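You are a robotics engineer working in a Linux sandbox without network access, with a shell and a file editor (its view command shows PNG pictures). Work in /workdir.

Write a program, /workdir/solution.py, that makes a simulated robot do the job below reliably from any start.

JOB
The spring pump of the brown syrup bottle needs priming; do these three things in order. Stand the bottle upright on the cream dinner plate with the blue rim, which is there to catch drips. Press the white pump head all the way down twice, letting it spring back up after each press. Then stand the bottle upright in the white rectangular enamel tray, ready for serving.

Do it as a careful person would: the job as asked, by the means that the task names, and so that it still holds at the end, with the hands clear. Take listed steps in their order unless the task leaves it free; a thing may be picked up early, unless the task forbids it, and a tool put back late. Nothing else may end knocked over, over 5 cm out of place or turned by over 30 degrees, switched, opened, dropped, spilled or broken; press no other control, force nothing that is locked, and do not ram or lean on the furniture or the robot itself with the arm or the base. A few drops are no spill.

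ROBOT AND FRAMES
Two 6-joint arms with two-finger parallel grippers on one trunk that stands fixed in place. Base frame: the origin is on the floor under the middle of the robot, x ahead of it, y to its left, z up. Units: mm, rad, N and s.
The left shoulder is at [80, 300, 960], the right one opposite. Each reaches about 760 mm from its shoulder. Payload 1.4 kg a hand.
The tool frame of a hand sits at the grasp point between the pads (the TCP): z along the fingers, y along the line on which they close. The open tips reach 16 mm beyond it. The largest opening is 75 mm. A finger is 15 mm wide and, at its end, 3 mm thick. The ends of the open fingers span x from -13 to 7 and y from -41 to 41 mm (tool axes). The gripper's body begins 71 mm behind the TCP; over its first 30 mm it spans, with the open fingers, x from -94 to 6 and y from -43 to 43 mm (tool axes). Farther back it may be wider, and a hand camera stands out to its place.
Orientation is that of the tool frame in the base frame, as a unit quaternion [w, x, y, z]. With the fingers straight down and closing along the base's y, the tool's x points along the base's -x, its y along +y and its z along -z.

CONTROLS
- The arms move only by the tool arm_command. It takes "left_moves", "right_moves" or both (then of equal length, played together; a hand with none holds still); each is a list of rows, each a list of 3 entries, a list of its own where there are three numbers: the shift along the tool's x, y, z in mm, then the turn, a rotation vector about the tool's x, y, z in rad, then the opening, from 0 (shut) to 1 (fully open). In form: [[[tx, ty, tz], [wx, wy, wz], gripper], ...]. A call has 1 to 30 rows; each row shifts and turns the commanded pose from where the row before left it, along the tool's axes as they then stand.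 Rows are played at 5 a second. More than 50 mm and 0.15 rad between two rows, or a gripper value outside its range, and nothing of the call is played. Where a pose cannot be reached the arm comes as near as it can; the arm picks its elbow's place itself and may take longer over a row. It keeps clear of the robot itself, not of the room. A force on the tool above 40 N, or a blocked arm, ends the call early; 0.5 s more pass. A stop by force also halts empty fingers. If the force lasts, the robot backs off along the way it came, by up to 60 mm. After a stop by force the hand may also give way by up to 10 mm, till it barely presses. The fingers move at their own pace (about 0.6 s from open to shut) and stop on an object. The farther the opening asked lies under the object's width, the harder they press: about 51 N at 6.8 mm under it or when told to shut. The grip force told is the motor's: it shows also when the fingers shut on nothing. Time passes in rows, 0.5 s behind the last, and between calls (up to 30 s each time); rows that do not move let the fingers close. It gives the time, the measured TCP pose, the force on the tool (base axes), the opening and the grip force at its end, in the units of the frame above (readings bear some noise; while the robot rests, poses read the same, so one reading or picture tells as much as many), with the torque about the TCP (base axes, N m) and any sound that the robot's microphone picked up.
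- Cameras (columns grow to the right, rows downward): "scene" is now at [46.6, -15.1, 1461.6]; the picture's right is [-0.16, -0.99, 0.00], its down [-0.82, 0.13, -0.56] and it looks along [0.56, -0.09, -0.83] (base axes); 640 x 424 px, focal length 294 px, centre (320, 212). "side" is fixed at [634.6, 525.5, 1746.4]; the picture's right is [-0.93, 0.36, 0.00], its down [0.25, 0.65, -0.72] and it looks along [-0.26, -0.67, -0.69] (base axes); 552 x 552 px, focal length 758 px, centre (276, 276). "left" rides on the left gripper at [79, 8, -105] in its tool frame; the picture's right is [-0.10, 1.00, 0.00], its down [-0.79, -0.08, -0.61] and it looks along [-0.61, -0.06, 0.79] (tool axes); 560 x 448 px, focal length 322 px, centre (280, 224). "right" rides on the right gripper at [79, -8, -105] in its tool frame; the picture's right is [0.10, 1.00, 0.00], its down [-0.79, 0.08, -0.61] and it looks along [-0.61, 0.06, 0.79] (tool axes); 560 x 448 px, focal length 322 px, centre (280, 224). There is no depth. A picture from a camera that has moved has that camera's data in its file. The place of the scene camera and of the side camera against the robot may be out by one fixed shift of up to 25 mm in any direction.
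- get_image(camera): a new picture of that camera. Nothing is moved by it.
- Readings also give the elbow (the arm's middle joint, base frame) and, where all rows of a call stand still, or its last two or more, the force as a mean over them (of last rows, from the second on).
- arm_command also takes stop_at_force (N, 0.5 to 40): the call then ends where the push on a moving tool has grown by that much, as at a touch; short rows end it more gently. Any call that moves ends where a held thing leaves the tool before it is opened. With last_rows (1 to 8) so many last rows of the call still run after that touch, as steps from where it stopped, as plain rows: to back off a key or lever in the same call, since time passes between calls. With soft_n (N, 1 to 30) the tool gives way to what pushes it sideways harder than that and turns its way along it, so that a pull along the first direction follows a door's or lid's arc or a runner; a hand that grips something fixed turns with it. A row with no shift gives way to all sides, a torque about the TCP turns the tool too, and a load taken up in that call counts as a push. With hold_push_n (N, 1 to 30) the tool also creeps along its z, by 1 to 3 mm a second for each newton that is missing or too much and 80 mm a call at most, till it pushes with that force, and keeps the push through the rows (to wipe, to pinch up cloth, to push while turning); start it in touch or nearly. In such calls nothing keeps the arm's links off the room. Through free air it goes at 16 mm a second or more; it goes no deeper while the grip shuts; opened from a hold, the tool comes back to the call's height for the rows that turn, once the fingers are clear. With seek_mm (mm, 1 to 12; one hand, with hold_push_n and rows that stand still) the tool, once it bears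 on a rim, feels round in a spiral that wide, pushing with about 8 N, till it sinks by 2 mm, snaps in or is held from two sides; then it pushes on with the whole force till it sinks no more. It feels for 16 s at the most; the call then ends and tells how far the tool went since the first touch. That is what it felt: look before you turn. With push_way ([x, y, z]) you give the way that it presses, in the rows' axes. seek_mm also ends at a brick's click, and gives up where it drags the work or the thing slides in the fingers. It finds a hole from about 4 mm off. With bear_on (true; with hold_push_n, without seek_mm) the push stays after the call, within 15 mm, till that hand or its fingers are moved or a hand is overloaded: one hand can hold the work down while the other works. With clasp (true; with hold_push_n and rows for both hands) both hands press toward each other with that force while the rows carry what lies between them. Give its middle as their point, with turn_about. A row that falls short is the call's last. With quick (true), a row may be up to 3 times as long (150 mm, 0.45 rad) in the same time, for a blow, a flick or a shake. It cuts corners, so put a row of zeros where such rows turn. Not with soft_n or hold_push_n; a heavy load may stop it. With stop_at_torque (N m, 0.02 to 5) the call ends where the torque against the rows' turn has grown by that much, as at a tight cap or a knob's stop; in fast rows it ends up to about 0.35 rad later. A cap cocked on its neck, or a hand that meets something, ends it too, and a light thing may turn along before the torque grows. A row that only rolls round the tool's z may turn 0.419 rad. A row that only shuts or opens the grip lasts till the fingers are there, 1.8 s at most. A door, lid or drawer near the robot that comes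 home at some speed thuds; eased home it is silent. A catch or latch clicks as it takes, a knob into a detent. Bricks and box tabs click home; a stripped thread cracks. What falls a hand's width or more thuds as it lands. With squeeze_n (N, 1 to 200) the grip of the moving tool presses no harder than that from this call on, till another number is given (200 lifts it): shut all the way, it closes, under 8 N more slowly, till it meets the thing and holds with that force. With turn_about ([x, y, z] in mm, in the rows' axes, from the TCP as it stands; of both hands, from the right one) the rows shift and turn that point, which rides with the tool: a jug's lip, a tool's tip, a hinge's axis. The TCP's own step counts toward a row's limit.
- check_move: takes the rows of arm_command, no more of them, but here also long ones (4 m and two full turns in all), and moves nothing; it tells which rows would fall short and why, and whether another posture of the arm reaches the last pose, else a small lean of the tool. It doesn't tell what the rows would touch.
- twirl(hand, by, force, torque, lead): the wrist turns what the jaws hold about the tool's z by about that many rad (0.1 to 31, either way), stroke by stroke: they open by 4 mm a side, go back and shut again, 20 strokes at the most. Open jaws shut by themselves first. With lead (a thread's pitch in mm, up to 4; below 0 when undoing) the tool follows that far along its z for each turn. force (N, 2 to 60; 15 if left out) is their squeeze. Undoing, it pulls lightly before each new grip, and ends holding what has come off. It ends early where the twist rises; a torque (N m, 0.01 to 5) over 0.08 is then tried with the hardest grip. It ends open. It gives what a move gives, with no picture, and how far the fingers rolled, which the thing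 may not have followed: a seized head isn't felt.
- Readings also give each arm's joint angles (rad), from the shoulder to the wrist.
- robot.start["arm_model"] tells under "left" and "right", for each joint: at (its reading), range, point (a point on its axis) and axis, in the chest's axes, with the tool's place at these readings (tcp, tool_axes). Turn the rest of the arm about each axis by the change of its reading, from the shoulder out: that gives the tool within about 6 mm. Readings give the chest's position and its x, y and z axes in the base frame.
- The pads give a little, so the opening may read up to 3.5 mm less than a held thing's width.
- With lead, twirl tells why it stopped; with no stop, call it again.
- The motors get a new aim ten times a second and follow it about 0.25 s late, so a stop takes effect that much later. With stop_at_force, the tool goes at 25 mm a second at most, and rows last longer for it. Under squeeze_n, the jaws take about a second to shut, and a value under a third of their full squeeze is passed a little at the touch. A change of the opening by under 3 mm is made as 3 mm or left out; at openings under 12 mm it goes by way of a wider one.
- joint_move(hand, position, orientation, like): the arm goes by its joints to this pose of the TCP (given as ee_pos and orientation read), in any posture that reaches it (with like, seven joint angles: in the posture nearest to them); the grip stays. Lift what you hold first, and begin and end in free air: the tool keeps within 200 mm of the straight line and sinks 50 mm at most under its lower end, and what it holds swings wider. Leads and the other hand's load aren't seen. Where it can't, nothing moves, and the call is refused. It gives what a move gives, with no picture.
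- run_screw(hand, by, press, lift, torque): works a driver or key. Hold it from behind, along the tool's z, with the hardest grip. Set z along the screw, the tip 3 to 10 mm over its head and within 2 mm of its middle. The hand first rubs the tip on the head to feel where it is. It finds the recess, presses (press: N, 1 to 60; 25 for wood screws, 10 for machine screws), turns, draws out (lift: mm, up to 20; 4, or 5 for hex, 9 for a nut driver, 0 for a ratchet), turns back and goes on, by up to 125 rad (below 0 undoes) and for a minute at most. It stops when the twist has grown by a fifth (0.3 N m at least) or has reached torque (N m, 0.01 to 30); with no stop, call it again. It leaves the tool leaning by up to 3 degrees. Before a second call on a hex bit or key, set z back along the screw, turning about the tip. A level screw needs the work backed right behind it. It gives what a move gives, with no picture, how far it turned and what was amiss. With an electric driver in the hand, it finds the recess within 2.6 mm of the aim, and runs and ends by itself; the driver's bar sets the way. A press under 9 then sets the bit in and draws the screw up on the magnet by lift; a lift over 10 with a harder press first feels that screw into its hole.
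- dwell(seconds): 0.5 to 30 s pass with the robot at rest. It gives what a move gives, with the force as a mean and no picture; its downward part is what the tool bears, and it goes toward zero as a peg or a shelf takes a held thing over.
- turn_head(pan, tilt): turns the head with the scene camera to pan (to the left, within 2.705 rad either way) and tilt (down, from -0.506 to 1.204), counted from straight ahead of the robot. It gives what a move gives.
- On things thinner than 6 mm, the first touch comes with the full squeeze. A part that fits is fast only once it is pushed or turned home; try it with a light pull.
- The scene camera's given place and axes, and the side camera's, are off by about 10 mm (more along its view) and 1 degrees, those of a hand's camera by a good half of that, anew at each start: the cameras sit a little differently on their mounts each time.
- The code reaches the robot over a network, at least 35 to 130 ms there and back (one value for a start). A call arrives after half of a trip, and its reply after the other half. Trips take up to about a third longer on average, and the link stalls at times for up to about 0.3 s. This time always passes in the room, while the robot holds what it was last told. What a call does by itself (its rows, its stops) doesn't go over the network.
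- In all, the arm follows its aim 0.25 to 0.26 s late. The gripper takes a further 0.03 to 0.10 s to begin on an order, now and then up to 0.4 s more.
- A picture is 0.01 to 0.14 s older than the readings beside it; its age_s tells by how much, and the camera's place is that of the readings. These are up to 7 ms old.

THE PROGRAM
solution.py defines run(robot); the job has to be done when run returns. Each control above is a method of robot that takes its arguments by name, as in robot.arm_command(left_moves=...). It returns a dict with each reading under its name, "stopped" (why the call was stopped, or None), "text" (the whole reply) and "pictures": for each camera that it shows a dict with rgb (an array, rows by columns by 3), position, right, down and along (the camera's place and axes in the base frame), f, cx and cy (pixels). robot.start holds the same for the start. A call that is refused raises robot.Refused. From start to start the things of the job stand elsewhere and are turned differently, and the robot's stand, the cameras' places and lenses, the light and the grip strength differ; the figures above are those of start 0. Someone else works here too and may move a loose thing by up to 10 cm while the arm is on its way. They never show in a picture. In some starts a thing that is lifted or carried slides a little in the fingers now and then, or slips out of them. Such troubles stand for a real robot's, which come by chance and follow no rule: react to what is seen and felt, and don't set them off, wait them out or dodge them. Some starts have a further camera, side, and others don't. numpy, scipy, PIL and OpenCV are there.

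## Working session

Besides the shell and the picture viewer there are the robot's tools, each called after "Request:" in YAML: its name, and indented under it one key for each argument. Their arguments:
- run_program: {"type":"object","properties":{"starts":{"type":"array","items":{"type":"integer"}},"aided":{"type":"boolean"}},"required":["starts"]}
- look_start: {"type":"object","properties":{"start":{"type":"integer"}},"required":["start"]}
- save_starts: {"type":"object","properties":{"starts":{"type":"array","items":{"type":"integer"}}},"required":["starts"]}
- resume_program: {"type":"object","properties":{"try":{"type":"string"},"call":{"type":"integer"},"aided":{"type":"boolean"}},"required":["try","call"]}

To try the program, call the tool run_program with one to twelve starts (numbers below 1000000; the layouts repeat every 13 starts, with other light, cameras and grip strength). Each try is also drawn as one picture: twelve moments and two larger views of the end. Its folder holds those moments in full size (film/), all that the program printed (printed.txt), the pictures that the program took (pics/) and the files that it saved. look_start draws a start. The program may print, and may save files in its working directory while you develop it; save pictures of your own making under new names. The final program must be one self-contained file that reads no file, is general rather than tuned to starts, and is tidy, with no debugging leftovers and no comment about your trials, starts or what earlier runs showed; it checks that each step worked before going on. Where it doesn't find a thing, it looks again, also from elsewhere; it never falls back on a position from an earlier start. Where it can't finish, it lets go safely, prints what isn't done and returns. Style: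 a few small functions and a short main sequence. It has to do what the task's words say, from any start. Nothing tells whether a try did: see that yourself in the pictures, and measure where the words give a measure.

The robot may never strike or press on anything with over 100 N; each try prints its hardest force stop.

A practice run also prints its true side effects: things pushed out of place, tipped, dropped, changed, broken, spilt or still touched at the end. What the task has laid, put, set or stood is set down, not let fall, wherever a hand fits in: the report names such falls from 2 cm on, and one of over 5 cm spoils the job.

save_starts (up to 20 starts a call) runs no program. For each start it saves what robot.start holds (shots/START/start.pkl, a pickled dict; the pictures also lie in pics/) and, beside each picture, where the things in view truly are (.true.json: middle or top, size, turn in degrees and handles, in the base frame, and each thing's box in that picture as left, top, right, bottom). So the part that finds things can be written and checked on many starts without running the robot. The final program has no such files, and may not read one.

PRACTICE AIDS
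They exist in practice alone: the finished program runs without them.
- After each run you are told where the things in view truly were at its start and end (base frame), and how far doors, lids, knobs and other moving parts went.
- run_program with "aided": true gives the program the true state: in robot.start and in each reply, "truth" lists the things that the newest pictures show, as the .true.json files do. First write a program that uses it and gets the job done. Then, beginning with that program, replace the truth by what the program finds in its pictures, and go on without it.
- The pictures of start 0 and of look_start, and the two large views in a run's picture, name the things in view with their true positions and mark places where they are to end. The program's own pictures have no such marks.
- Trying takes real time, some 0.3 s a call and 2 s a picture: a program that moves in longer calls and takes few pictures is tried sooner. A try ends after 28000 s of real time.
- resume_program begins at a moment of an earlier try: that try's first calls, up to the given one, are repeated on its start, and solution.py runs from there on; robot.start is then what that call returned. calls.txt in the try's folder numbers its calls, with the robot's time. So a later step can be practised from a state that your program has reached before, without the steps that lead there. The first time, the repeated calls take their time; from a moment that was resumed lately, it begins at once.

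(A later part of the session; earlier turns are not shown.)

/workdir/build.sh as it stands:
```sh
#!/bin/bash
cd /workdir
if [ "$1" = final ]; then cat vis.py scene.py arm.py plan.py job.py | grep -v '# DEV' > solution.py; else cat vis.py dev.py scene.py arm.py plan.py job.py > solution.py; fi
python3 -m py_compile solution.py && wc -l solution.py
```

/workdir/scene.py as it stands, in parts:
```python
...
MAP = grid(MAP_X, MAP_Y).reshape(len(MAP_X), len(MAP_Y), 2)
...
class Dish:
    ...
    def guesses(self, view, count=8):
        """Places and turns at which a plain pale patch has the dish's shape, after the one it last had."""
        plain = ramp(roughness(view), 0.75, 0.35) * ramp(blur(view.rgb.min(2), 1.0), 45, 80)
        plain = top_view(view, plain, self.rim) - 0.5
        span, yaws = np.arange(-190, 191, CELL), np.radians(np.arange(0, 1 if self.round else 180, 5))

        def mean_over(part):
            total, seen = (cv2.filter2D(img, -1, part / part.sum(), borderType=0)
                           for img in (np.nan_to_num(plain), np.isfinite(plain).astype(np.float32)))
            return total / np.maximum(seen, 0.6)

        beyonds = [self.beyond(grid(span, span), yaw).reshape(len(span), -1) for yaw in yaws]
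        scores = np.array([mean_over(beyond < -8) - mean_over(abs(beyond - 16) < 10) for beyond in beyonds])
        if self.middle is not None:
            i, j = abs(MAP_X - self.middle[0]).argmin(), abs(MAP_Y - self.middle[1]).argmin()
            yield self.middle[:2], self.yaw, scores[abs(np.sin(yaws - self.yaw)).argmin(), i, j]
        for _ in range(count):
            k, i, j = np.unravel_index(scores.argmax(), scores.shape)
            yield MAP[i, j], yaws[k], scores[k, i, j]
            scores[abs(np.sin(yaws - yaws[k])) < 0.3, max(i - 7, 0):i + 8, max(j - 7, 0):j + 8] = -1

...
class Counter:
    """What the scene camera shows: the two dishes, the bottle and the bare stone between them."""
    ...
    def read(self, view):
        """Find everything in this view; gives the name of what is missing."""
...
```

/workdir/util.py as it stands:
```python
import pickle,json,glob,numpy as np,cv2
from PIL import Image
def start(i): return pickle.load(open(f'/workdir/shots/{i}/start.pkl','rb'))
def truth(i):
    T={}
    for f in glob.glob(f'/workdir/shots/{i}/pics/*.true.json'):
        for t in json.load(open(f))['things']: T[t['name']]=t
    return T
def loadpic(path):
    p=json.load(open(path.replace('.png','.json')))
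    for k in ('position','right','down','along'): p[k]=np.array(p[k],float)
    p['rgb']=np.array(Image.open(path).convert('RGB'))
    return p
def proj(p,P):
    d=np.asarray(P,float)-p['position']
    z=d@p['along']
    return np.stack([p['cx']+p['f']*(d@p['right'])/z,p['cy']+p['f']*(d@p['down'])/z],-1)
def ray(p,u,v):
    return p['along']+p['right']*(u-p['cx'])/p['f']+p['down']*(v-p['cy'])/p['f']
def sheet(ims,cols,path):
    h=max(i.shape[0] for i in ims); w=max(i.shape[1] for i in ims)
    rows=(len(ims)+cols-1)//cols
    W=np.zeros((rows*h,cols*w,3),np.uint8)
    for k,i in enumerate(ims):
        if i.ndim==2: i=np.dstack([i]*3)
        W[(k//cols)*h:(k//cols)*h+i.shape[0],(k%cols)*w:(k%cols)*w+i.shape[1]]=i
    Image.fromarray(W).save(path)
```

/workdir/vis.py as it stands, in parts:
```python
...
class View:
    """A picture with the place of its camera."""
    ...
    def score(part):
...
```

```bash
cd /workdir && python3 - <<'E'
s=open('scene.py').read()
s=s.replace("""        if self.middle is not None:
            i, j =""","""        scores[:, (MAP[..., 0] > 760) | (abs(MAP[..., 1]) > 580)] = -1
        if self.middle is not None:
            i, j =""")
open('scene.py','w').write(s)
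E
cat > t_survey.py <<'E'
import time,sys,pickle
exec(open('vis.py').read())
L=[]
def log(*a): L.append(' '.join(map(str,a)))
def log_curve(s): pass
def log_survey(s): pass
exec(open('scene.py').read())
import util
np.set_printoptions(precision=0,suppress=True)
for i in range(12):
    pic=pickle.load(open(f'runs/004_start{i}/log.pkl','rb'))[0]['pic']; T=util.truth(i)
    c=Counter(None); L.clear(); m=c.read(View(pic))
    print(i,m,'|'.join(L), T['dirty plate']['centre'],T['enamel tray']['centre'],T['cocoa syrup bottle']['centre'])
E
python3 t_survey.py; ./build.sh
```

```text
0 None   bottle [400. -68. 900.] score 2.63 sup 0.64 lean [-1.  0.]|  dish plate [ 480. -396.] k 0.976 yaw 0 sup 0.82 q 1.25|  dish tray [464.  93.] k 0.976 yaw -8 sup 0.69 q 1.03 [505.0, -417.0, 912.0] [496.0, 88.0, 915.0] [421.0, -81.0, 977.0]
1 None   bottle [510. -32. 900.] score 2.87 sup 0.65 lean [0. 1.]|  dish plate [ 577. -302.] k 0.992 yaw -0 sup 0.88 q 1.37|  dish tray [506. 336.] k 1.007 yaw 126 sup 0.79 q 1.18 [584.0, -318.0, 912.0] [496.0, 313.0, 915.0] [504.0, -47.0, 977.0]
2 None   bottle [490.  36. 900.] score 3.20 sup 0.63 lean [-1. -0.]|  dish plate [ 591. -176.] k 1.006 yaw 0 sup 0.75 q 1.14|  dish tray [486. 443.] k 1.011 yaw 96 sup 0.66 q 1.12 [606.0, -176.0, 912.0] [494.0, 437.0, 915.0] [501.0, 35.0, 977.0]
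3 None   bottle [465.  28. 900.] score 2.93 sup 0.69 lean [1. 0.]|  dish plate [ 567. -291.] k 0.993 yaw 0 sup 0.89 q 1.41|  dish tray [452. 298.] k 1.015 yaw 107 sup 0.73 q 1.17 [600.0, -278.0, 912.0] [473.0, 305.0, 915.0] [485.0, 40.0, 977.0]
4 None   bottle [615. -40. 900.] score 3.43 sup 0.84 lean [-0. -0.]|  dish plate [ 465. -322.] k 1.002 yaw -0 sup 0.86 q 1.37|  dish tray [458. 276.] k 0.995 yaw 43 sup 0.83 q 1.30 [473.0, -305.0, 912.0] [459.0, 285.0, 915.0] [608.0, -24.0, 977.0]
5 None   bottle [630.  80. 900.] score 3.73 sup 0.83 lean [-1. -0.]|  dish plate [ 500. -260.] k 1.000 yaw 0 sup 0.88 q 1.40|  dish tray [480. 324.] k 0.989 yaw 46 sup 0.86 q 1.32 [517.0, -259.0, 912.0] [496.0, 319.0, 915.0] [638.0, 77.0, 977.0]
6 None   bottle [635. -52. 900.] score 2.82 sup 0.79 lean [-0. -0.]|  dish plate [ 556. -270.] k 0.974 yaw -0 sup 0.86 q 1.29|  dish tray [526. 220.] k 0.967 yaw 77 sup 0.74 q 1.13 [561.0, -295.0, 912.0] [527.0, 213.0, 915.0] [632.0, -68.0, 977.0]
7 None   bottle [470. -36. 900.] score 3.22 sup 0.60 lean [1. 0.]|  dish plate [ 584. -329.] k 1.013 yaw -0 sup 0.85 q 1.38|  dish tray [520. 385.] k 1.000 yaw 61 sup 0.79 q 1.23 [581.0, -341.0, 912.0] [516.0, 361.0, 915.0] [463.0, -53.0, 977.0]
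8 None   bottle [ 420. -104.  900.] score 2.72 sup 0.71 lean [ 1. -0.]|  dish plate [ 433. -332.] k 0.978 yaw -0 sup 0.84 q 1.33|  dish tray [468. 246.] k 0.993 yaw 115 sup 0.79 q 1.22 [431.0, -315.0, 912.0] [459.0, 268.0, 915.0] [413.0, -80.0, 977.0]
9 None   bottle [445.  52. 900.] score 2.86 sup 0.61 lean [-2. -0.]|  dish plate [ 433. -274.] k 0.984 yaw 0 sup 0.87 q 1.39|  dish tray [464. 341.] k 0.975 yaw 149 sup 0.75 q 1.19 [467.0, -273.0, 912.0] [502.0, 351.0, 915.0] [472.0, 55.0, 977.0]
10 None   bottle [500.  36. 900.] score 2.95 sup 0.56 lean [ 1. -0.]|  dish plate [ 530. -314.] k 1.007 yaw -0 sup 0.84 q 1.32|  dish tray [570. 274.] k 1.022 yaw 11 sup 0.60 q 0.95 [542.0, -326.0, 912.0] [572.0, 254.0, 915.0] [504.0, 22.0, 977.0]
11 None   bottle [575. -56. 900.] score 3.46 sup 0.66 lean [ 0. -0.]|  dish plate [ 728. -311.] k 1.024 yaw 0 sup 0.87 q 1.38|  dish tray [626. 278.] k 1.032 yaw 9 sup 0.69 q 1.07 [689.0, -293.0, 912.0] [592.0, 277.0, 915.0] [541.0, -45.0, 977.0]
968 solution.py
```

Request:
run_program:
  starts: [0,1,2,3,4,5]
  aided: true

```text
start 0: the program ran to its end; ended at 233 s after 284 calls; force stops 0; side effects: none; picture: runs/016_start0/film.png
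truly, at the start (base frame, mm): cocoa syrup bottle middle [421.0, -81.0, 977.0], turned -73.0 degrees; dirty plate middle [505.0, -417.0, 912.0], turned 173.0 degrees; syrup pump middle [399.0, -88.0, 1080.0], slid to -0.0 (shut 0.0, open 16.0); enamel tray middle [496.0, 88.0, 915.0], turned -7.0 degrees
truly, at the end (base frame, mm): cocoa syrup bottle middle [488.0, 78.0, 981.0], turned 56.0 degrees; dirty plate middle [505.0, -417.0, 912.0], turned 173.0 degrees; syrup pump middle [507.0, 65.0, 1084.0], slid to -0.0 (shut 0.0, open 16.0); enamel tray middle [496.0, 88.0, 915.0], turned -7.0 degrees
truly, parts that move: syrup pump slides from 0 (shut) to 16 (open) mm: -0 at the start, -0 to 16 on the way, -0 at the end

start 1: the program ran to its end; ended at 321 s after 384 calls; force stops 0; side effects: none; picture: runs/016_start1/film.png
truly, at the start (base frame, mm): cocoa syrup bottle middle [504.0, -47.0, 977.0], turned -62.0 degrees; dirty plate middle [584.0, -318.0, 912.0], turned 125.0 degrees; syrup pump middle [484.0, -58.0, 1080.0], slid to -0.0 (shut 0.0, open 16.0); enamel tray middle [496.0, 313.0, 915.0], turned -51.0 degrees; left window cupboard door middle [408.0, 239.0, 503.0], turned to 0.0 degrees (shut 0.0, open 100.0); right window cupboard door middle [408.0, -204.0, 504.0], turned to 0.0 degrees (shut 0.0, open 88.0)
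truly, at the end (base frame, mm): cocoa syrup bottle middle [506.0, 317.0, 981.0], turned 77.0 degrees; dirty plate middle [584.0, -318.0, 912.0], turned 125.0 degrees; syrup pump middle [528.0, 312.0, 1084.0], slid to -0.0 (shut 0.0, open 16.0); enamel tray middle [496.0, 313.0, 915.0], turned -51.0 degrees
truly, parts that move: syrup pump slides from 0 (shut) to 16 (open) mm: -0 at the start, -0 to 16 on the way, -0 at the end; left window cupboard door turns from 0 (shut) to 100 (open) degrees: 0 at the start, 0 to 0 on the way, 0 at the end; right window cupboard door turns from 0 (shut) to 88 (open) degrees: 0 at the start, 0 to 0 on the way, 0 at the end
Trying again: the left arm was stopped (stopped (left hand): the held thing left the tool; the commanded pose is now the measured one).

start 2: the program ran to its end; ended at 530 s after 661 calls; force stops 0; side effects: none; picture: runs/016_start2/film.png
truly, at the start (base frame, mm): cocoa syrup bottle middle [501.0, 35.0, 977.0], turned 20.0 degrees; dirty plate middle [606.0, -176.0, 912.0], turned 163.0 degrees; syrup pump middle [509.0, 13.0, 1080.0], slid to -0.0 (shut 0.0, open 16.0); enamel tray middle [494.0, 437.0, 915.0], turned -83.0 degrees; right window cupboard door middle [408.0, -304.0, 504.0], turned to 0.0 degrees (shut 0.0, open 88.0); top kitchen drawer middle [610.0, 573.0, 752.0], slid to 0.0 (shut 0.0, open 432.0); left window cupboard door middle [408.0, 139.0, 503.0], turned to 0.0 degrees (shut 0.0, open 100.0)
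truly, at the end (base frame, mm): cocoa syrup bottle middle [590.0, -178.0, 982.0], turned 73.0 degrees; dirty plate middle [606.0, -176.0, 912.0], turned 163.0 degrees; syrup pump middle [612.0, -185.0, 1085.0], slid to -0.0 (shut 0.0, open 16.0); enamel tray middle [494.0, 437.0, 915.0], turned -83.0 degrees
truly, parts that move: syrup pump slides from 0 (shut) to 16 (open) mm: -0 at the start, -0 to 16 on the way, -0 at the end; right window cupboard door turns from 0 (shut) to 88 (open) degrees: 0 at the start, 0 to 0 on the way, 0 at the end; top kitchen drawer slides from 0 (shut) to 432 (open) mm: 0 at the start, 0 to 0 on the way, 0 at the end; left window cupboard door turns from 0 (shut) to 100 (open) degrees: 0 at the start, 0 to 0 on the way, 0 at the end; shutter crank turns from 0 (shut) to 3600 (open) degrees: 2614.7 at the start, 2614.7 to 2614.7 on the way, 2614.7 at the end
Trying again: the right arm was stopped (stopped (right hand): the arm was blocked (hand on something outside); the commanded pose is now the measured one).
Trying again: the right arm was stopped (stopped (right hand): the arm was blocked (hand on something outside); the commanded pose is now the measured one).
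Trying again: the right arm was stopped (stopped (right hand): the arm was blocked (hand on something outside); the commanded pose is now the measured one).
Trying again: the right arm was stopped (stopped (right hand): the arm was blocked (hand on something outside); the commanded pose is now the measured one).
Trying again: the right arm was stopped (stopped (right hand): the arm was blocked (hand on something outside); the commanded pose is now the measured one).
Trying again: the right arm was stopped (stopped (right hand): the arm was blocked (hand on something outside); the commanded pose is now the measured one).
Trying again: the right arm was stopped (stopped (right hand): the arm was blocked (hand on something outside); the commanded pose is now the measured one).
Trying again: the bottle has been moved.
Trying again: the bottle has been moved.
Not done.

start 3: the program ran to its end; ended at 250 s after 294 calls; force stops 0; side effects: none; picture: runs/016_start3/film.png
truly, at the start (base frame, mm): cocoa syrup bottle middle [485.0, 40.0, 977.0], turned -147.0 degrees; dirty plate middle [600.0, -278.0, 912.0], turned 91.0 degrees; syrup pump middle [473.0, 59.0, 1080.0], slid to -0.0 (shut 0.0, open 16.0); enamel tray middle [473.0, 305.0, 915.0], turned -72.0 degrees; right window cupboard door middle [408.0, -304.0, 504.0], turned to 0.0 degrees (shut 0.0, open 88.0); left window cupboard door middle [408.0, 139.0, 503.0], turned to 0.0 degrees (shut 0.0, open 100.0)
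truly, at the end (base frame, mm): cocoa syrup bottle middle [478.0, 275.0, 981.0], turned -134.0 degrees; dirty plate middle [600.0, -278.0, 912.0], turned 91.0 degrees; syrup pump middle [461.0, 291.0, 1084.0], slid to -0.0 (shut 0.0, open 16.0); enamel tray middle [473.0, 305.0, 915.0], turned -72.0 degrees
truly, parts that move: syrup pump slides from 0 (shut) to 16 (open) mm: -0 at the start, -0 to 16 on the way, -0 at the end; right window cupboard door turns from 0 (shut) to 88 (open) degrees: 0 at the start, 0 to 0 on the way, 0 at the end; left window cupboard door turns from 0 (shut) to 100 (open) degrees: 0 at the start, 0 to 0 on the way, 0 at the end; top kitchen drawer slides from 0 (shut) to 432 (open) mm: 0 at the start, 0 to 0 on the way, 0 at the end
Trying again: the right arm was stopped (stopped (right hand): the arm was blocked (hand on something outside); the commanded pose is now the measured one).

start 4: the program ran to its end; ended at 179 s after 211 calls; force stops 0; side effects: none; picture: runs/016_start4/film.png
truly, at the start (base frame, mm): cocoa syrup bottle middle [608.0, -24.0, 977.0], turned 89.0 degrees; dirty plate middle [473.0, -305.0, 912.0], turned 95.0 degrees; syrup pump middle [631.0, -24.0, 1080.0], slid to -0.0 (shut 0.0, open 16.0); enamel tray middle [459.0, 285.0, 915.0], turned 43.0 degrees; top kitchen drawer middle [560.0, 523.0, 752.0], slid to 0.0 (shut 0.0, open 432.0)
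truly, at the end (base frame, mm): cocoa syrup bottle middle [450.0, 279.0, 981.0], turned 104.0 degrees; dirty plate middle [473.0, -305.0, 912.0], turned 95.0 degrees; syrup pump middle [472.0, 285.0, 1084.0], slid to -0.0 (shut 0.0, open 16.0); enamel tray middle [459.0, 285.0, 915.0], turned 43.0 degrees
truly, parts that move: syrup pump slides from 0 (shut) to 16 (open) mm: -0 at the start, -0 to 16 on the way, -0 at the end; top kitchen drawer slides from 0 (shut) to 432 (open) mm: 0 at the start, 0 to 0 on the way, 0 at the end

start 5: the program ran to its end; ended at 252 s after 291 calls; force stops 0; side effects: none; picture: runs/016_start5/film.png
truly, at the start (base frame, mm): cocoa syrup bottle middle [638.0, 77.0, 977.0], turned 152.0 degrees; dirty plate middle [517.0, -259.0, 912.0], turned 86.0 degrees; syrup pump middle [649.0, 97.0, 1080.0], slid to -0.0 (shut 0.0, open 16.0); enamel tray middle [496.0, 319.0, 915.0], turned -134.0 degrees; right window cupboard door middle [408.0, -254.0, 504.0], turned to 0.0 degrees (shut 0.0, open 88.0); top kitchen drawer middle [610.0, 623.0, 752.0], slid to 0.0 (shut 0.0, open 432.0); left window cupboard door middle [408.0, 189.0, 503.0], turned to 0.0 degrees (shut 0.0, open 100.0)
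truly, at the end (base frame, mm): cocoa syrup bottle middle [498.0, 319.0, 981.0], turned 172.0 degrees; dirty plate middle [517.0, -259.0, 912.0], turned 86.0 degrees; syrup pump middle [501.0, 342.0, 1084.0], slid to -0.0 (shut 0.0, open 16.0); enamel tray middle [496.0, 319.0, 915.0], turned -134.0 degrees
truly, parts that move: syrup pump slides from 0 (shut) to 16 (open) mm: -0 at the start, -0 to 16 on the way, -0 at the end; right window cupboard door turns from 0 (shut) to 88 (open) degrees: 0 at the start, 0 to 0 on the way, 0 at the end; top kitchen drawer slides from 0 (shut) to 432 (open) mm: 0 at the start, 0 to 0 on the way, 0 at the end; left window cupboard door turns from 0 (shut) to 100 (open) degrees: 0 at the start, 0 to 0 on the way, 0 at the end
```

```bash
cd /workdir
for i in 0 1 2 3 4 5; do echo "=== $i"; grep -E "SETBACK|MOVED|SURVEY|true rel|plan|hover|down spot|held|offset" runs/016_start$i/log.txt | cut -c1-170 | head -70; done
```

```text
=== 0
SURVEY 6 foot [407.2 -74.3 900. ] spout -164 plate [ 483.3 -395.7  905. ] tray [469.9  92.3 907. ] rel plate [-76.1 321.4] rel tray [ -62.6 -166.6]
   true rel plate [-84. 336.] rel tray [ -75. -169.] | true [421.0, -81.0, 977.0] tilt 0 yaw -73.0 pump -0.0
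  plan cost 4.7 left [  7. -85. -20.] [ 400. -225.  900.] 228 relays
  held [-2.5  5.   0. ] score 1.35
  offset [ 0.6 -8.1  7.3]
  hover spot [ 400. -225.  900.] rel plate [-95. 183.] rel tray [ -86. -322.]
  held [-130.  -65.    0.] score 0.85
  down spot [ 400. -225.  900.] rel plate [-95. 181.] rel tray [ -86. -324.]
  held [-130.   -67.5    0. ] score 0.99
SURVEY 71 foot [ 394.1 -223.4  900. ] spout -98 plate [ 481.4 -393.1  905. ] tray [463.8  92.1 907. ] rel plate [-87.4 169.7] rel tray [ -69.7 -315.5]
   true rel plate [-96. 181.] rel tray [ -87. -324.] | true [409.0, -236.0, 977.0] tilt 0 yaw -8.0 pump -0.0
  plan cost 2.1 right [  7. -10.   0.] [ 478.5 -376.3  905. ] 280 relays
  held [-5.  -2.5  0. ] score 1.47
  offset [  3.8 -14.9   3.4]
  hover spot [ 478.5 -376.3  905. ] rel plate [-8. 25.] rel tray [   1. -480.]
  held [ 5.  -2.5  0. ] score 1.20
  down spot [ 478.5 -376.3  905. ] rel plate [-5. 24.] rel tray [   4. -481.]
  held [-10.   5.   0.] score 1.17
SURVEY 127 foot [ 488.  -381.7  905. ] spout -90 plate [ 479.5 -394.8  905. ] tray [464.5  93.3 907. ] rel plate [ 8.4 13.1] rel tray [  23.5 -475. ]
   true rel plate [-2. 20.] rel tray [   7. -485.] | true [503.0, -397.0, 982.0] tilt 0 yaw 0.0 pump -0.0
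  press plan cost 0.4 right [ 45. -35.]
  held [-55.  45.   0.] score 0.66
  offset [ 13.  -25.8  -2.2]
SURVEY 216 foot [ 486.6 -383.4  905. ] spout -88 plate [ 480.7 -394.6  905. ] tray [463.7  92.7 907. ] rel plate [ 6.  11.2] rel tray [  22.9 -476.2]
   true rel plate [-2. 20.] rel tray [   7. -485.] | true [503.0, -397.0, 982.0] tilt 0 yaw 0.0 pump -0.0
  plan cost 1.5 right [ 14. -15.  40.] [463.7  92.7 907. ] 305 relays
  held [-5.  0.  0.] score 1.47
  offset [ 12.5 -23.2  -3.6]
  hover spot [463.7  92.7 907. ] rel plate [-15. 496.] rel tray [-6. -9.]
  held [  5. -10.   0.] score 1.41
  down spot [463.7  92.7 907. ] rel plate [-18. 495.] rel tray [ -9. -10.]
  held [  5. -10.   0.] score 1.27
SURVEY 284 foot [466.8  83.4 907. ] spout -32 plate [ 480.9 -393.9  905. ] tray [467.3  95.5 907. ] rel plate [-14.1 477.3] rel tray [ -0.5 -12.1]
   true rel plate [-17. 495.] rel tray [ -8. -10.] | true [488.0, 78.0, 981.0] tilt 0 yaw 56.0 pump -0.0
=== 1
SURVEY 4 foot [510.1 -31.5 900. ] spout -154 plate [ 576.4 -302.   905. ] tray [505.8 335.8 907. ] rel plate [-66.3 270.5] rel tray [   4.3 -367.2]
   true rel plate [-80. 271.] rel tray [   8. -360.] | true [504.0, -47.0, 977.0] tilt 0 yaw -62.0 pump -0.0
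  plan cost 4.9 left [ 14. -75.   0.] [510.1 -31.5 900. ] 112 relays
  held [-2.5 -2.5  0. ] score 1.56
  offset [-11.7 -15.1  -8. ]
  hover spot [510.1 -31.5 900. ] rel plate [-89. 253.] rel tray [  -1. -378.]
  held [-25.  -12.5   0. ] score 1.03
  down spot [510.1 -31.5 900. ] rel plate [-89. 251.] rel tray [  -1. -380.]
  held [-85. -20.   0.] score 0.90
SURVEY 68 foot [497.3 -65.1 900. ] spout -76 plate [ 576.4 -301.2  905. ] tray [506.  335.9 907. ] rel plate [-79.2 236.1] rel tray [  -8.7 -401. ]
   true rel plate [-93. 236.] rel tray [  -5. -395.] | true [491.0, -82.0, 977.0] tilt 0 yaw 14.0 pump -0.0
  plan cost 2.4 right [14.  5. 10.] [ 567.9 -286.5  905. ] 118 relays
  held [ 5. -5.  0.] score 1.85
  offset [-35.2 -29.8  -7. ]
  hover spot [ 567.9 -286.5  905. ] rel plate [-17.  11.] rel tray [  71. -620.]
  held [  2.5 -10.    0. ] score 1.72
  down spot [ 567.9 -286.5  905. ] rel plate [-17.  13.] rel tray [  71. -618.]
  held [-2.5 -5.   0. ] score 1.58
SURVEY 128 foot [ 570.9 -297.   905. ] spout -32 plate [ 577.2 -301.2  905. ] tray [505.8 335.8 907. ] rel plate [-6.3  4.2] rel tray [  65.1 -632.8]
   true rel plate [-15.  10.] rel tray [  73. -621.] | true [569.0, -308.0, 982.0] tilt 0 yaw 19.0 pump -0.0
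  press plan cost 0.5 right [ 37. -40.]
  held [-90.   37.5   0. ] score 0.85
  offset [ -7.9  -9.8 -16.9]
SURVEY 217 foot [ 569.4 -297.6  905. ] spout -32 plate [ 574.7 -300.6  905. ] tray [505.8 335.7 907. ] rel plate [-5.3  3.1] rel tray [  63.6 -633.3]
   true rel plate [-15.  10.] rel tray [  73. -621.] | true [569.0, -308.0, 982.0] tilt 0 yaw 19.0 pump -0.0
  plan cost 3.0 right [14.  0. 20.] [ 550. -100.  900.] 153 relays
  held [0. 0. 0.] score 1.75
  offset [  0.3 -13.3 -13.9]
  hover spot [ 550. -100.  900.] rel plate [-31. 211.] rel tray [  57. -420.]
  held [10. 10.  0.] score 1.54
  down spot [ 550. -100.  900.] rel plate [-31. 211.] rel tray [  57. -420.]
  held [7.5 7.5 0. ] score 1.65
SURVEY 278 foot [559.4 -91.8 900. ] spout -50 plate [ 577.1 -302.6  905. ] tray [506.  335.9 907. ] rel plate [-17.7 210.7] rel tray [  53.4 -427.7]
   true rel plate [-30. 212.] rel tray [  58. -419.] | true [554.0, -106.0, 977.0] tilt 0 yaw 38.0 pump -0.0
  plan cost 1.5 left [ 14. -40.   5.] [506.  335.9 907. ] 123 relays
  held [-2.5 -5.   0. ] score 1.93
  offset [ -7.7 -19.3 -28.7]
    308 l t 254.3 p [ 556.2  -49.7 1105. ] az -34 pi 14 err [ 1.5 -4.7 80.3] load 6.6 w 0.0 stopped (left hand): the held thing left the tool; the commanded pose is now t
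SETBACK the left arm was stopped (stopped (left hand): the held thing left the tool; the commanded pose is now the measured one)
SURVEY 318 foot [561.5 -44.9 900. ] spout -44 plate [ 576.8 -302.7  905. ] tray [505.7 335.7 907. ] rel plate [-15.3 257.8] rel tray [  55.8 -380.6]
   true rel plate [-29. 256.] rel tray [  59. -375.] | true [555.0, -62.0, 977.0] tilt 0 yaw 44.0 pump -0.0
  plan cost 1.5 left [ 14. -35.   0.] [505.7 335.7 907. ] 130 relays
  held [-2.5 -5.   0. ] score 1.88
  offset [ -1.9 -22.4 -12. ]
  hover spot [505.7 335.7 907. ] rel plate [-74. 637.] rel tray [14.  6.]
  held [15.  5.  0.] score 1.66
  down spot [505.7 335.7 907. ] rel plate [-79. 635.] rel tray [9. 4.]
  held [10.   2.5  0. ] score 1.48
SURVEY 384 foot [517.2 338.5 907. ] spout -12 plate [ 577.  -302.7  905. ] tray [505.4 335.7 907. ] rel plate [-59.8 641.2] rel tray [11.8  2.7]
   true rel plate [-78. 635.] rel tray [10.  4.] | true [506.0, 317.0, 981.0] tilt 0 yaw 77.0 pump -0.0
=== 2
SURVEY 4 foot [491.   36.2 900. ] spout -70 plate [ 591.1 -176.5  905. ] tray [486.4 443.2 907. ] rel plate [-100.1  212.6] rel tray [   4.6 -407.1]
   true rel plate [-105.  211.] rel tray [   7. -402.] | true [501.0, 35.0, 977.0] tilt 0 yaw 20.0 pump -0.0
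  plan cost 2.7 right [14. 10. 30.] [ 578.1 -165.6  905. ] 236 relays
  held [2.5 0.  0. ] score 1.77
  offset [ 8.4 -5.2 -1.5]
  hover spot [ 578.1 -165.6  905. ] rel plate [-9.  5.] rel tray [ 103. -608.]
  held [ 20. -10.   0.] score 1.50
  down spot [ 578.1 -165.6  905. ] rel plate [-8.  5.] rel tray [ 104. -608.]
  held [ 20. -10.   0.] score 1.30
SURVEY 66 foot [ 598.  -179.9  905. ] spout -52 plate [ 590.3 -175.7  905. ] tray [485.7 442.  907. ] rel plate [ 7.7 -4.2] rel tray [ 112.3 -621.9]
   true rel plate [-1. -1.] rel tray [ 111. -614.] | true [605.0, -177.0, 982.0] tilt 0 yaw 36.0 pump -0.0
  plan cost 2.6 right [14.  5. 25.] [ 574.3 -169.9  905. ] 263 relays
  held [0. 0. 0.] score 1.77
  offset [ 19.3   0.4 -15.6]
  hover spot [ 574.3 -169.9  905. ] rel plate [-4. 13.] rel tray [ 108. -600.]
  held [12.5 10.   0. ] score 1.76
  down spot [ 574.3 -169.9  905. ] rel plate [-7. 12.] rel tray [ 105. -601.]
  held [20.   2.5  0. ] score 1.70
SURVEY 132 foot [ 601.1 -166.1  905. ] spout -22 plate [ 589.3 -175.9  905. ] tray [485.7 441.9 907. ] rel plate [11.8  9.8] rel tray [ 115.4 -608. ]
   true rel plate [ 4. 11.] rel tray [ 116. -602.] | true [610.0, -165.0, 982.0] tilt 0 yaw 68.0 pump -0.0
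  plan cost 2.5 right [14. 10. 20.] [ 572.3 -175.9  905. ] 264 relays
  held [0. 0. 0.] score 1.71
  offset [13.1 -0.5 -9.9]
  hover spot [ 572.3 -175.9  905. ] rel plate [-12.   2.] rel tray [ 100. -611.]
  held [12.5  0.   0. ] score 1.53
  down spot [ 572.3 -175.9  905. ] rel plate [-19.   0.] rel tray [  93. -613.]
  held [ 7.5 -2.5  0. ] score 1.40
SURVEY 186 foot [ 580.  -178.3  905. ] spout -12 plate [ 590.3 -175.7  905. ] tray [485.7 442.  907. ] rel plate [-10.3  -2.6] rel tray [  94.2 -620.3]
   true rel plate [-18.   0.] rel tray [  94. -613.] | true [588.0, -176.0, 982.0] tilt 0 yaw 78.0 pump -0.0
  press plan cost 1.0 right [30. 50.]
  held [0. 0. 0.] score 1.85
  offset [  9.2  -4.6 -13.4]
SETBACK the right arm was stopped (stopped (right hand): the arm was blocked (hand on something outside); the commanded pose is now the measured one)
SURVEY 236 foot [ 580.1 -178.4  905. ] spout -10 plate [ 590.3 -175.7  905. ] tray [486.1 442.9 907. ] rel plate [-10.2  -2.6] rel tray [  94.  -621.2]
   true rel plate [-18.   0.] rel tray [  94. -613.] | true [588.0, -176.0, 982.0] tilt 0 yaw 78.0 pump -0.0
  press plan cost 0.9 right [30. 45.]
  held [0. 0. 0.] score 1.86
  offset [  8.2  -3.1 -12.4]
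SETBACK the right arm was stopped (stopped (right hand): the arm was blocked (hand on something outside); the commanded pose is now the measured one)
SURVEY 289 foot [ 580.1 -178.3  905. ] spout -10 plate [ 590.3 -175.7  905. ] tray [485.7 442.  907. ] rel plate [-10.2  -2.6] rel tray [  94.4 -620.3]
   true rel plate [-18.   0.] rel tray [  94. -613.] | true [588.0, -176.0, 982.0] tilt 0 yaw 78.0 pump -0.0
  press plan cost 0.9 right [30. 45.]
  held [0. 0. 0.] score 1.81
  offset [  6.9  -4.7 -16.7]
SETBACK the right arm was stopped (stopped (right hand): the arm was blocked (hand on something outside); the commanded pose is now the measured one)
SURVEY 352 foot [ 580.6 -174.6  905. ] spout -14 plate [ 590.3 -175.7  905. ] tray [486.4 443.3 907. ] rel plate [-9.7  1.1] rel tray [  94.2 -617.9]
   true rel plate [-18.   0.] rel tray [  94. -613.] | true [588.0, -176.0, 982.0] tilt 0 yaw 78.0 pump -0.0
  press plan cost 0.8 right [30. 45.]
  held [-10.   -7.5   0. ] score 1.75
  offset [10.7 -6.3 -7.7]
SETBACK the right arm was stopped (stopped (right hand): the arm was blocked (hand on something outside); the commanded pose is now the measured one)
SURVEY 411 foot [ 576.4 -177.5  905. ] spout -12 plate [ 590.3 -175.7  905. ] tray [485.3 443.1 907. ] rel plate [-13.9  -1.8] rel tray [  91.2 -620.6]
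   true rel plate [-18.   0.] rel tray [  94. -613.] | true [588.0, -176.0, 982.0] tilt 0 yaw 78.0 pump -0.0
  press plan cost 1.0 right [30. 40.]
  held [-7.5 -5.   0. ] score 1.67
  offset [13.4 -3.2 -9.8]
SETBACK the right arm was stopped (stopped (right hand): the arm was blocked (hand on something outside); the commanded pose is now the measured one)
SURVEY 499 foot [ 578.7 -177.8  905. ] spout -12 plate [ 590.3 -175.7  905. ] tray [486.3 442.4 907. ] rel plate [-11.6  -2.1] rel tray [  92.3 -620.2]
   true rel plate [-18.   0.] rel tray [  94. -613.] | true [588.0, -176.0, 982.0] tilt 0 yaw 78.0 pump -0.0
  press plan cost 1.0 right [25. 50.]
  held [-7.5 -5.   0. ] score 1.61
  offset [ 16.3   6.6 -20.9]
SETBACK the right arm was stopped (stopped (right hand): the arm was blocked (hand on something outside); the commanded pose is now the measured one)
SURVEY 559 foot [ 574.5 -174.4  905. ] spout -10 plate [ 590.3 -175.7  905. ] tray [486.4 443.4 907. ] rel plate [-15.8   1.3] rel tray [  88.1 -617.8]
   true rel plate [-18.   1.] rel tray [  94. -612.] | true [588.0, -175.0, 982.0] tilt 0 yaw 80.0 pump -0.0
  press plan cost 0.8 right [30. 45.]
  held [-5.  -7.5  0. ] score 1.59
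  offset [16.8 -1.9 -7.2]
SETBACK the right arm was stopped (stopped (right hand): the arm was blocked (hand on something outside); the commanded pose is now the measured one)
SURVEY 617 foot [ 575.  -174.1  905. ] spout -10 plate [ 590.3 -175.7  905. ] tray [473.8 436.4 907. ] rel plate [-15.3   1.6] rel tray [ 101.2 -610.5]
=== 3
SURVEY 4 foot [460.3  28.9 900. ] spout 122 plate [ 567.2 -291.2  905. ] tray [436.7 293.4 907. ] rel plate [-106.9  320.1] rel tray [  23.6 -264.4]
   true rel plate [-115.  318.] rel tray [  12. -265.] | true [485.0, 40.0, 977.0] tilt 0 yaw -147.0 pump -0.0
  plan cost 2.2 right [14. 45. -5.] [ 558.7 -305.9  905. ] 188 relays
  held [17.5  0.   0. ] score 1.67
  offset [16.7 21.   6. ]
  hover spot [ 558.7 -305.9  905. ] rel plate [-19. -16.] rel tray [ 108. -599.]
  held [ 0. -5.  0.] score 1.67
  down spot [ 558.7 -305.9  905. ] rel plate [-16. -16.] rel tray [ 111. -599.]
  held [ 0. -5.  0.] score 1.44
SURVEY 81 foot [ 559.9 -308.5  905. ] spout 72 plate [ 567.1 -290.7  905. ] tray [452.5 297.8 907. ] rel plate [ -7.3 -17.8] rel tray [ 107.3 -606.2]
   true rel plate [-15. -15.] rel tray [ 112. -598.] | true [585.0, -293.0, 982.0] tilt 0 yaw 163.0 pump -0.0
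  press plan cost 1.0 right [ 25. -40.]
  held [130.  70.   0.] score 0.76
  offset [27.  13.1 -3.7]
SETBACK the right arm was stopped (stopped (right hand): the arm was blocked (hand on something outside); the commanded pose is now the measured one)
SURVEY 134 foot [ 559.3 -305.6  905. ] spout 80 plate [ 568.1 -290.7  905. ] tray [436.7 293.3 907. ] rel plate [ -8.9 -14.9] rel tray [ 122.6 -598.9]
   true rel plate [-15. -10.] rel tray [ 112. -593.] | true [585.0, -288.0, 982.0] tilt 0 yaw 172.0 pump -0.0
  press plan cost 1.0 right [37. 20.]
  held [0. 0. 0.] score 1.63
  offset [23.9 16.8  2. ]
SURVEY 212 foot [ 559.3 -305.9  905. ] spout 80 plate [ 566.1 -289.4  905. ] tray [436.6 293.3 907. ] rel plate [ -6.9 -16.5] rel tray [ 122.6 -599.1]
   true rel plate [-15. -10.] rel tray [ 112. -593.] | true [585.0, -288.0, 982.0] tilt 0 yaw 172.0 pump -0.0
  plan cost 3.1 right [ 0.  0. 55.] [448.4 255.  907. ] 170 relays
  held [ 2.5 -2.5  0. ] score 1.43
  offset [25.4 26.6  3.8]
  hover spot [448.4 255.  907. ] rel plate [-123.  552.] rel tray [  4. -31.]
  held [ 5. 10.  0.] score 1.08
  down spot [448.4 255.  907. ] rel plate [-123.  553.] rel tray [  4. -30.]
  held [ -22.5 -115.     0. ] score 0.90
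SURVEY 294 foot [457.  268.1 907. ] spout 130 plate [ 566.8 -290.4  905. ] tray [436.9 293.  907. ] rel plate [-109.8  558.4] rel tray [ 20.1 -25. ]
   true rel plate [-122.  553.] rel tray [  5. -30.] | true [478.0, 275.0, 981.0] tilt 0 yaw -134.0 pump -0.0
=== 4
SURVEY 4 foot [612.1 -41.3 900. ] spout 0 plate [ 465.7 -322.8  905. ] tray [457.8 276.9 907. ] rel plate [146.4 281.4] rel tray [ 154.3 -318.3]
   true rel plate [135. 281.] rel tray [ 149. -309.] | true [608.0, -24.0, 977.0] tilt 0 yaw 89.0 pump -0.0
  plan cost 1.8 right [14. 25. -5.] [ 452.6 -311.8  905. ] 276 relays
  held [ 0.  -2.5  0. ] score 2.21
  offset [ 1.9 23.7 -8.2]
  hover spot [ 452.6 -311.8  905. ] rel plate [-15.  15.] rel tray [  -1. -575.]
  held [2.5 0.  0. ] score 1.79
  down spot [ 452.6 -311.8  905. ] rel plate [-18.  14.] rel tray [  -4. -576.]
  held [ 2.5 -2.5  0. ] score 1.61
SURVEY 71 foot [ 455.6 -313.4  905. ] spout -30 plate [ 465.2 -322.2  905. ] tray [457.8 277.  907. ] rel plate [-9.6  8.8] rel tray [  -2.2 -590.4]
   true rel plate [-17.  14.] rel tray [  -3. -576.] | true [456.0, -291.0, 982.0] tilt 0 yaw 59.0 pump -0.0
  press plan cost 0.3 right [53.  0.]
  held [-2.5  0.   0. ] score 1.97
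  offset [  1.8  30.  -12.7]
SURVEY 142 foot [ 455.  -313.3  905. ] spout -30 plate [ 464.6 -322.2  905. ] tray [457.4 276.3 907. ] rel plate [-9.6  8.8] rel tray [  -2.4 -589.7]
   true rel plate [-18.  14.] rel tray [  -4. -576.] | true [455.0, -291.0, 982.0] tilt 0 yaw 59.0 pump -0.0
  plan cost 2.4 right [ 0.  5. 55.] [442.7 262.8 907. ] 239 relays
  held [-2.5  0.   0. ] score 1.93
  offset [ 4.7 25.6 -7.8]
  hover spot [442.7 262.8 907. ] rel plate [-22. 585.] rel tray [-8. -5.]
  held [7.5 7.5 0. ] score 1.50
  down spot [442.7 262.8 907. ] rel plate [-24. 584.] rel tray [-10.  -6.]
  held [10. 10.  0.] score 1.16
SURVEY 211 foot [451.6 269.3 907. ] spout 14 plate [ 465.2 -322.3  905. ] tray [447.2 266.4 907. ] rel plate [-13.6 591.6] rel tray [4.3 2.9]
   true rel plate [-23. 584.] rel tray [-9. -6.] | true [450.0, 279.0, 981.0] tilt 0 yaw 104.0 pump -0.0
=== 5
SURVEY 4 foot [629.1  79.  900. ] spout 62 plate [ 500. -260.  905.] tray [480.3 324.2 907. ] rel plate [129.1 339. ] rel tray [ 148.7 -245.3]
   true rel plate [121. 336.] rel tray [ 142. -242.] | true [638.0, 77.0, 977.0] tilt 0 yaw 152.0 pump -0.0
  plan cost 2.3 right [ 0. 35.  5.] [ 484.  -265.8  905. ] 212 relays
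  held [2.5 0.  0. ] score 2.22
  offset [13.3  3.5 -8.6]
  hover spot [ 484.  -265.8  905. ] rel plate [-16. -11.] rel tray [   5. -589.]
  held [  2.5 -10.    0. ] score 1.65
  down spot [ 484.  -265.8  905. ] rel plate [-18. -12.] rel tray [   3. -590.]
  held [-12.5  -7.5   0. ] score 1.56
SURVEY 77 foot [ 490.1 -272.4  905. ] spout 32 plate [ 500. -260.  905.] tray [480.3 324.2 907. ] rel plate [ -9.9 -12.4] rel tray [   9.8 -596.7]
   true rel plate [-16. -11.] rel tray [   5. -589.] | true [501.0, -270.0, 982.0] tilt 0 yaw 122.0 pump -0.0
  press plan cost 0.4 right [ 45. -20.]
  held [ -77.5 -105.     0. ] score 0.93
  offset [ 9.7  4.7 -7.6]
SURVEY 158 foot [ 491.5 -273.3  905. ] spout 32 plate [ 500. -260.  905.] tray [480.3 324.2 907. ] rel plate [ -8.5 -13.3] rel tray [  11.1 -597.5]
   true rel plate [-16. -11.] rel tray [   5. -589.] | true [501.0, -270.0, 982.0] tilt 0 yaw 122.0 pump -0.0
  plan cost 3.1 right [14. 10. 30.] [450.   0. 900.] 183 relays
  held [-10.  -5.   0.] score 1.81
  offset [ 10.5  11.3 -15.7]
  hover spot [450.   0. 900.] rel plate [-58. 266.] rel tray [ -37. -312.]
  held [ 0. 10.  0.] score 1.69
  down spot [450.   0. 900.] rel plate [-58. 266.] rel tray [ -37. -312.]
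  held [12.5 10.   0. ] score 1.36
SURVEY 224 foot [449.3   9.1 900. ] spout 56 plate [ 500. -260.  905.] tray [480.3 324.2 907. ] rel plate [-50.7 269.1] rel tray [ -31.  -315.1]
   true rel plate [-57. 266.] rel tray [ -36. -312.] | true [460.0, 7.0, 977.0] tilt 0 yaw 142.0 pump -0.0
  plan cost 1.5 left [ 14. -25.   5.] [480.3 324.2 907. ] 199 relays
  held [7.5 0.  0. ] score 2.01
  offset [ 3.5 -1.9  8.3]
  hover spot [480.3 324.2 907. ] rel plate [-20. 577.] rel tray [ 1. -1.]
  held [5.  2.5 0. ] score 1.73
  down spot [480.3 324.2 907. ] rel plate [-21. 577.] rel tray [ 0. -1.]
  held [2.5 0.  0. ] score 1.57
SURVEY 291 foot [485.1 324.9 907. ] spout 80 plate [ 500. -260.  905.] tray [469.7 312.5 907. ] rel plate [-14.9 584.9] rel tray [15.4 12.4]
   true rel plate [-19. 578.] rel tray [2. 0.] | true [498.0, 319.0, 981.0] tilt 0 yaw 172.0 pump -0.0
```

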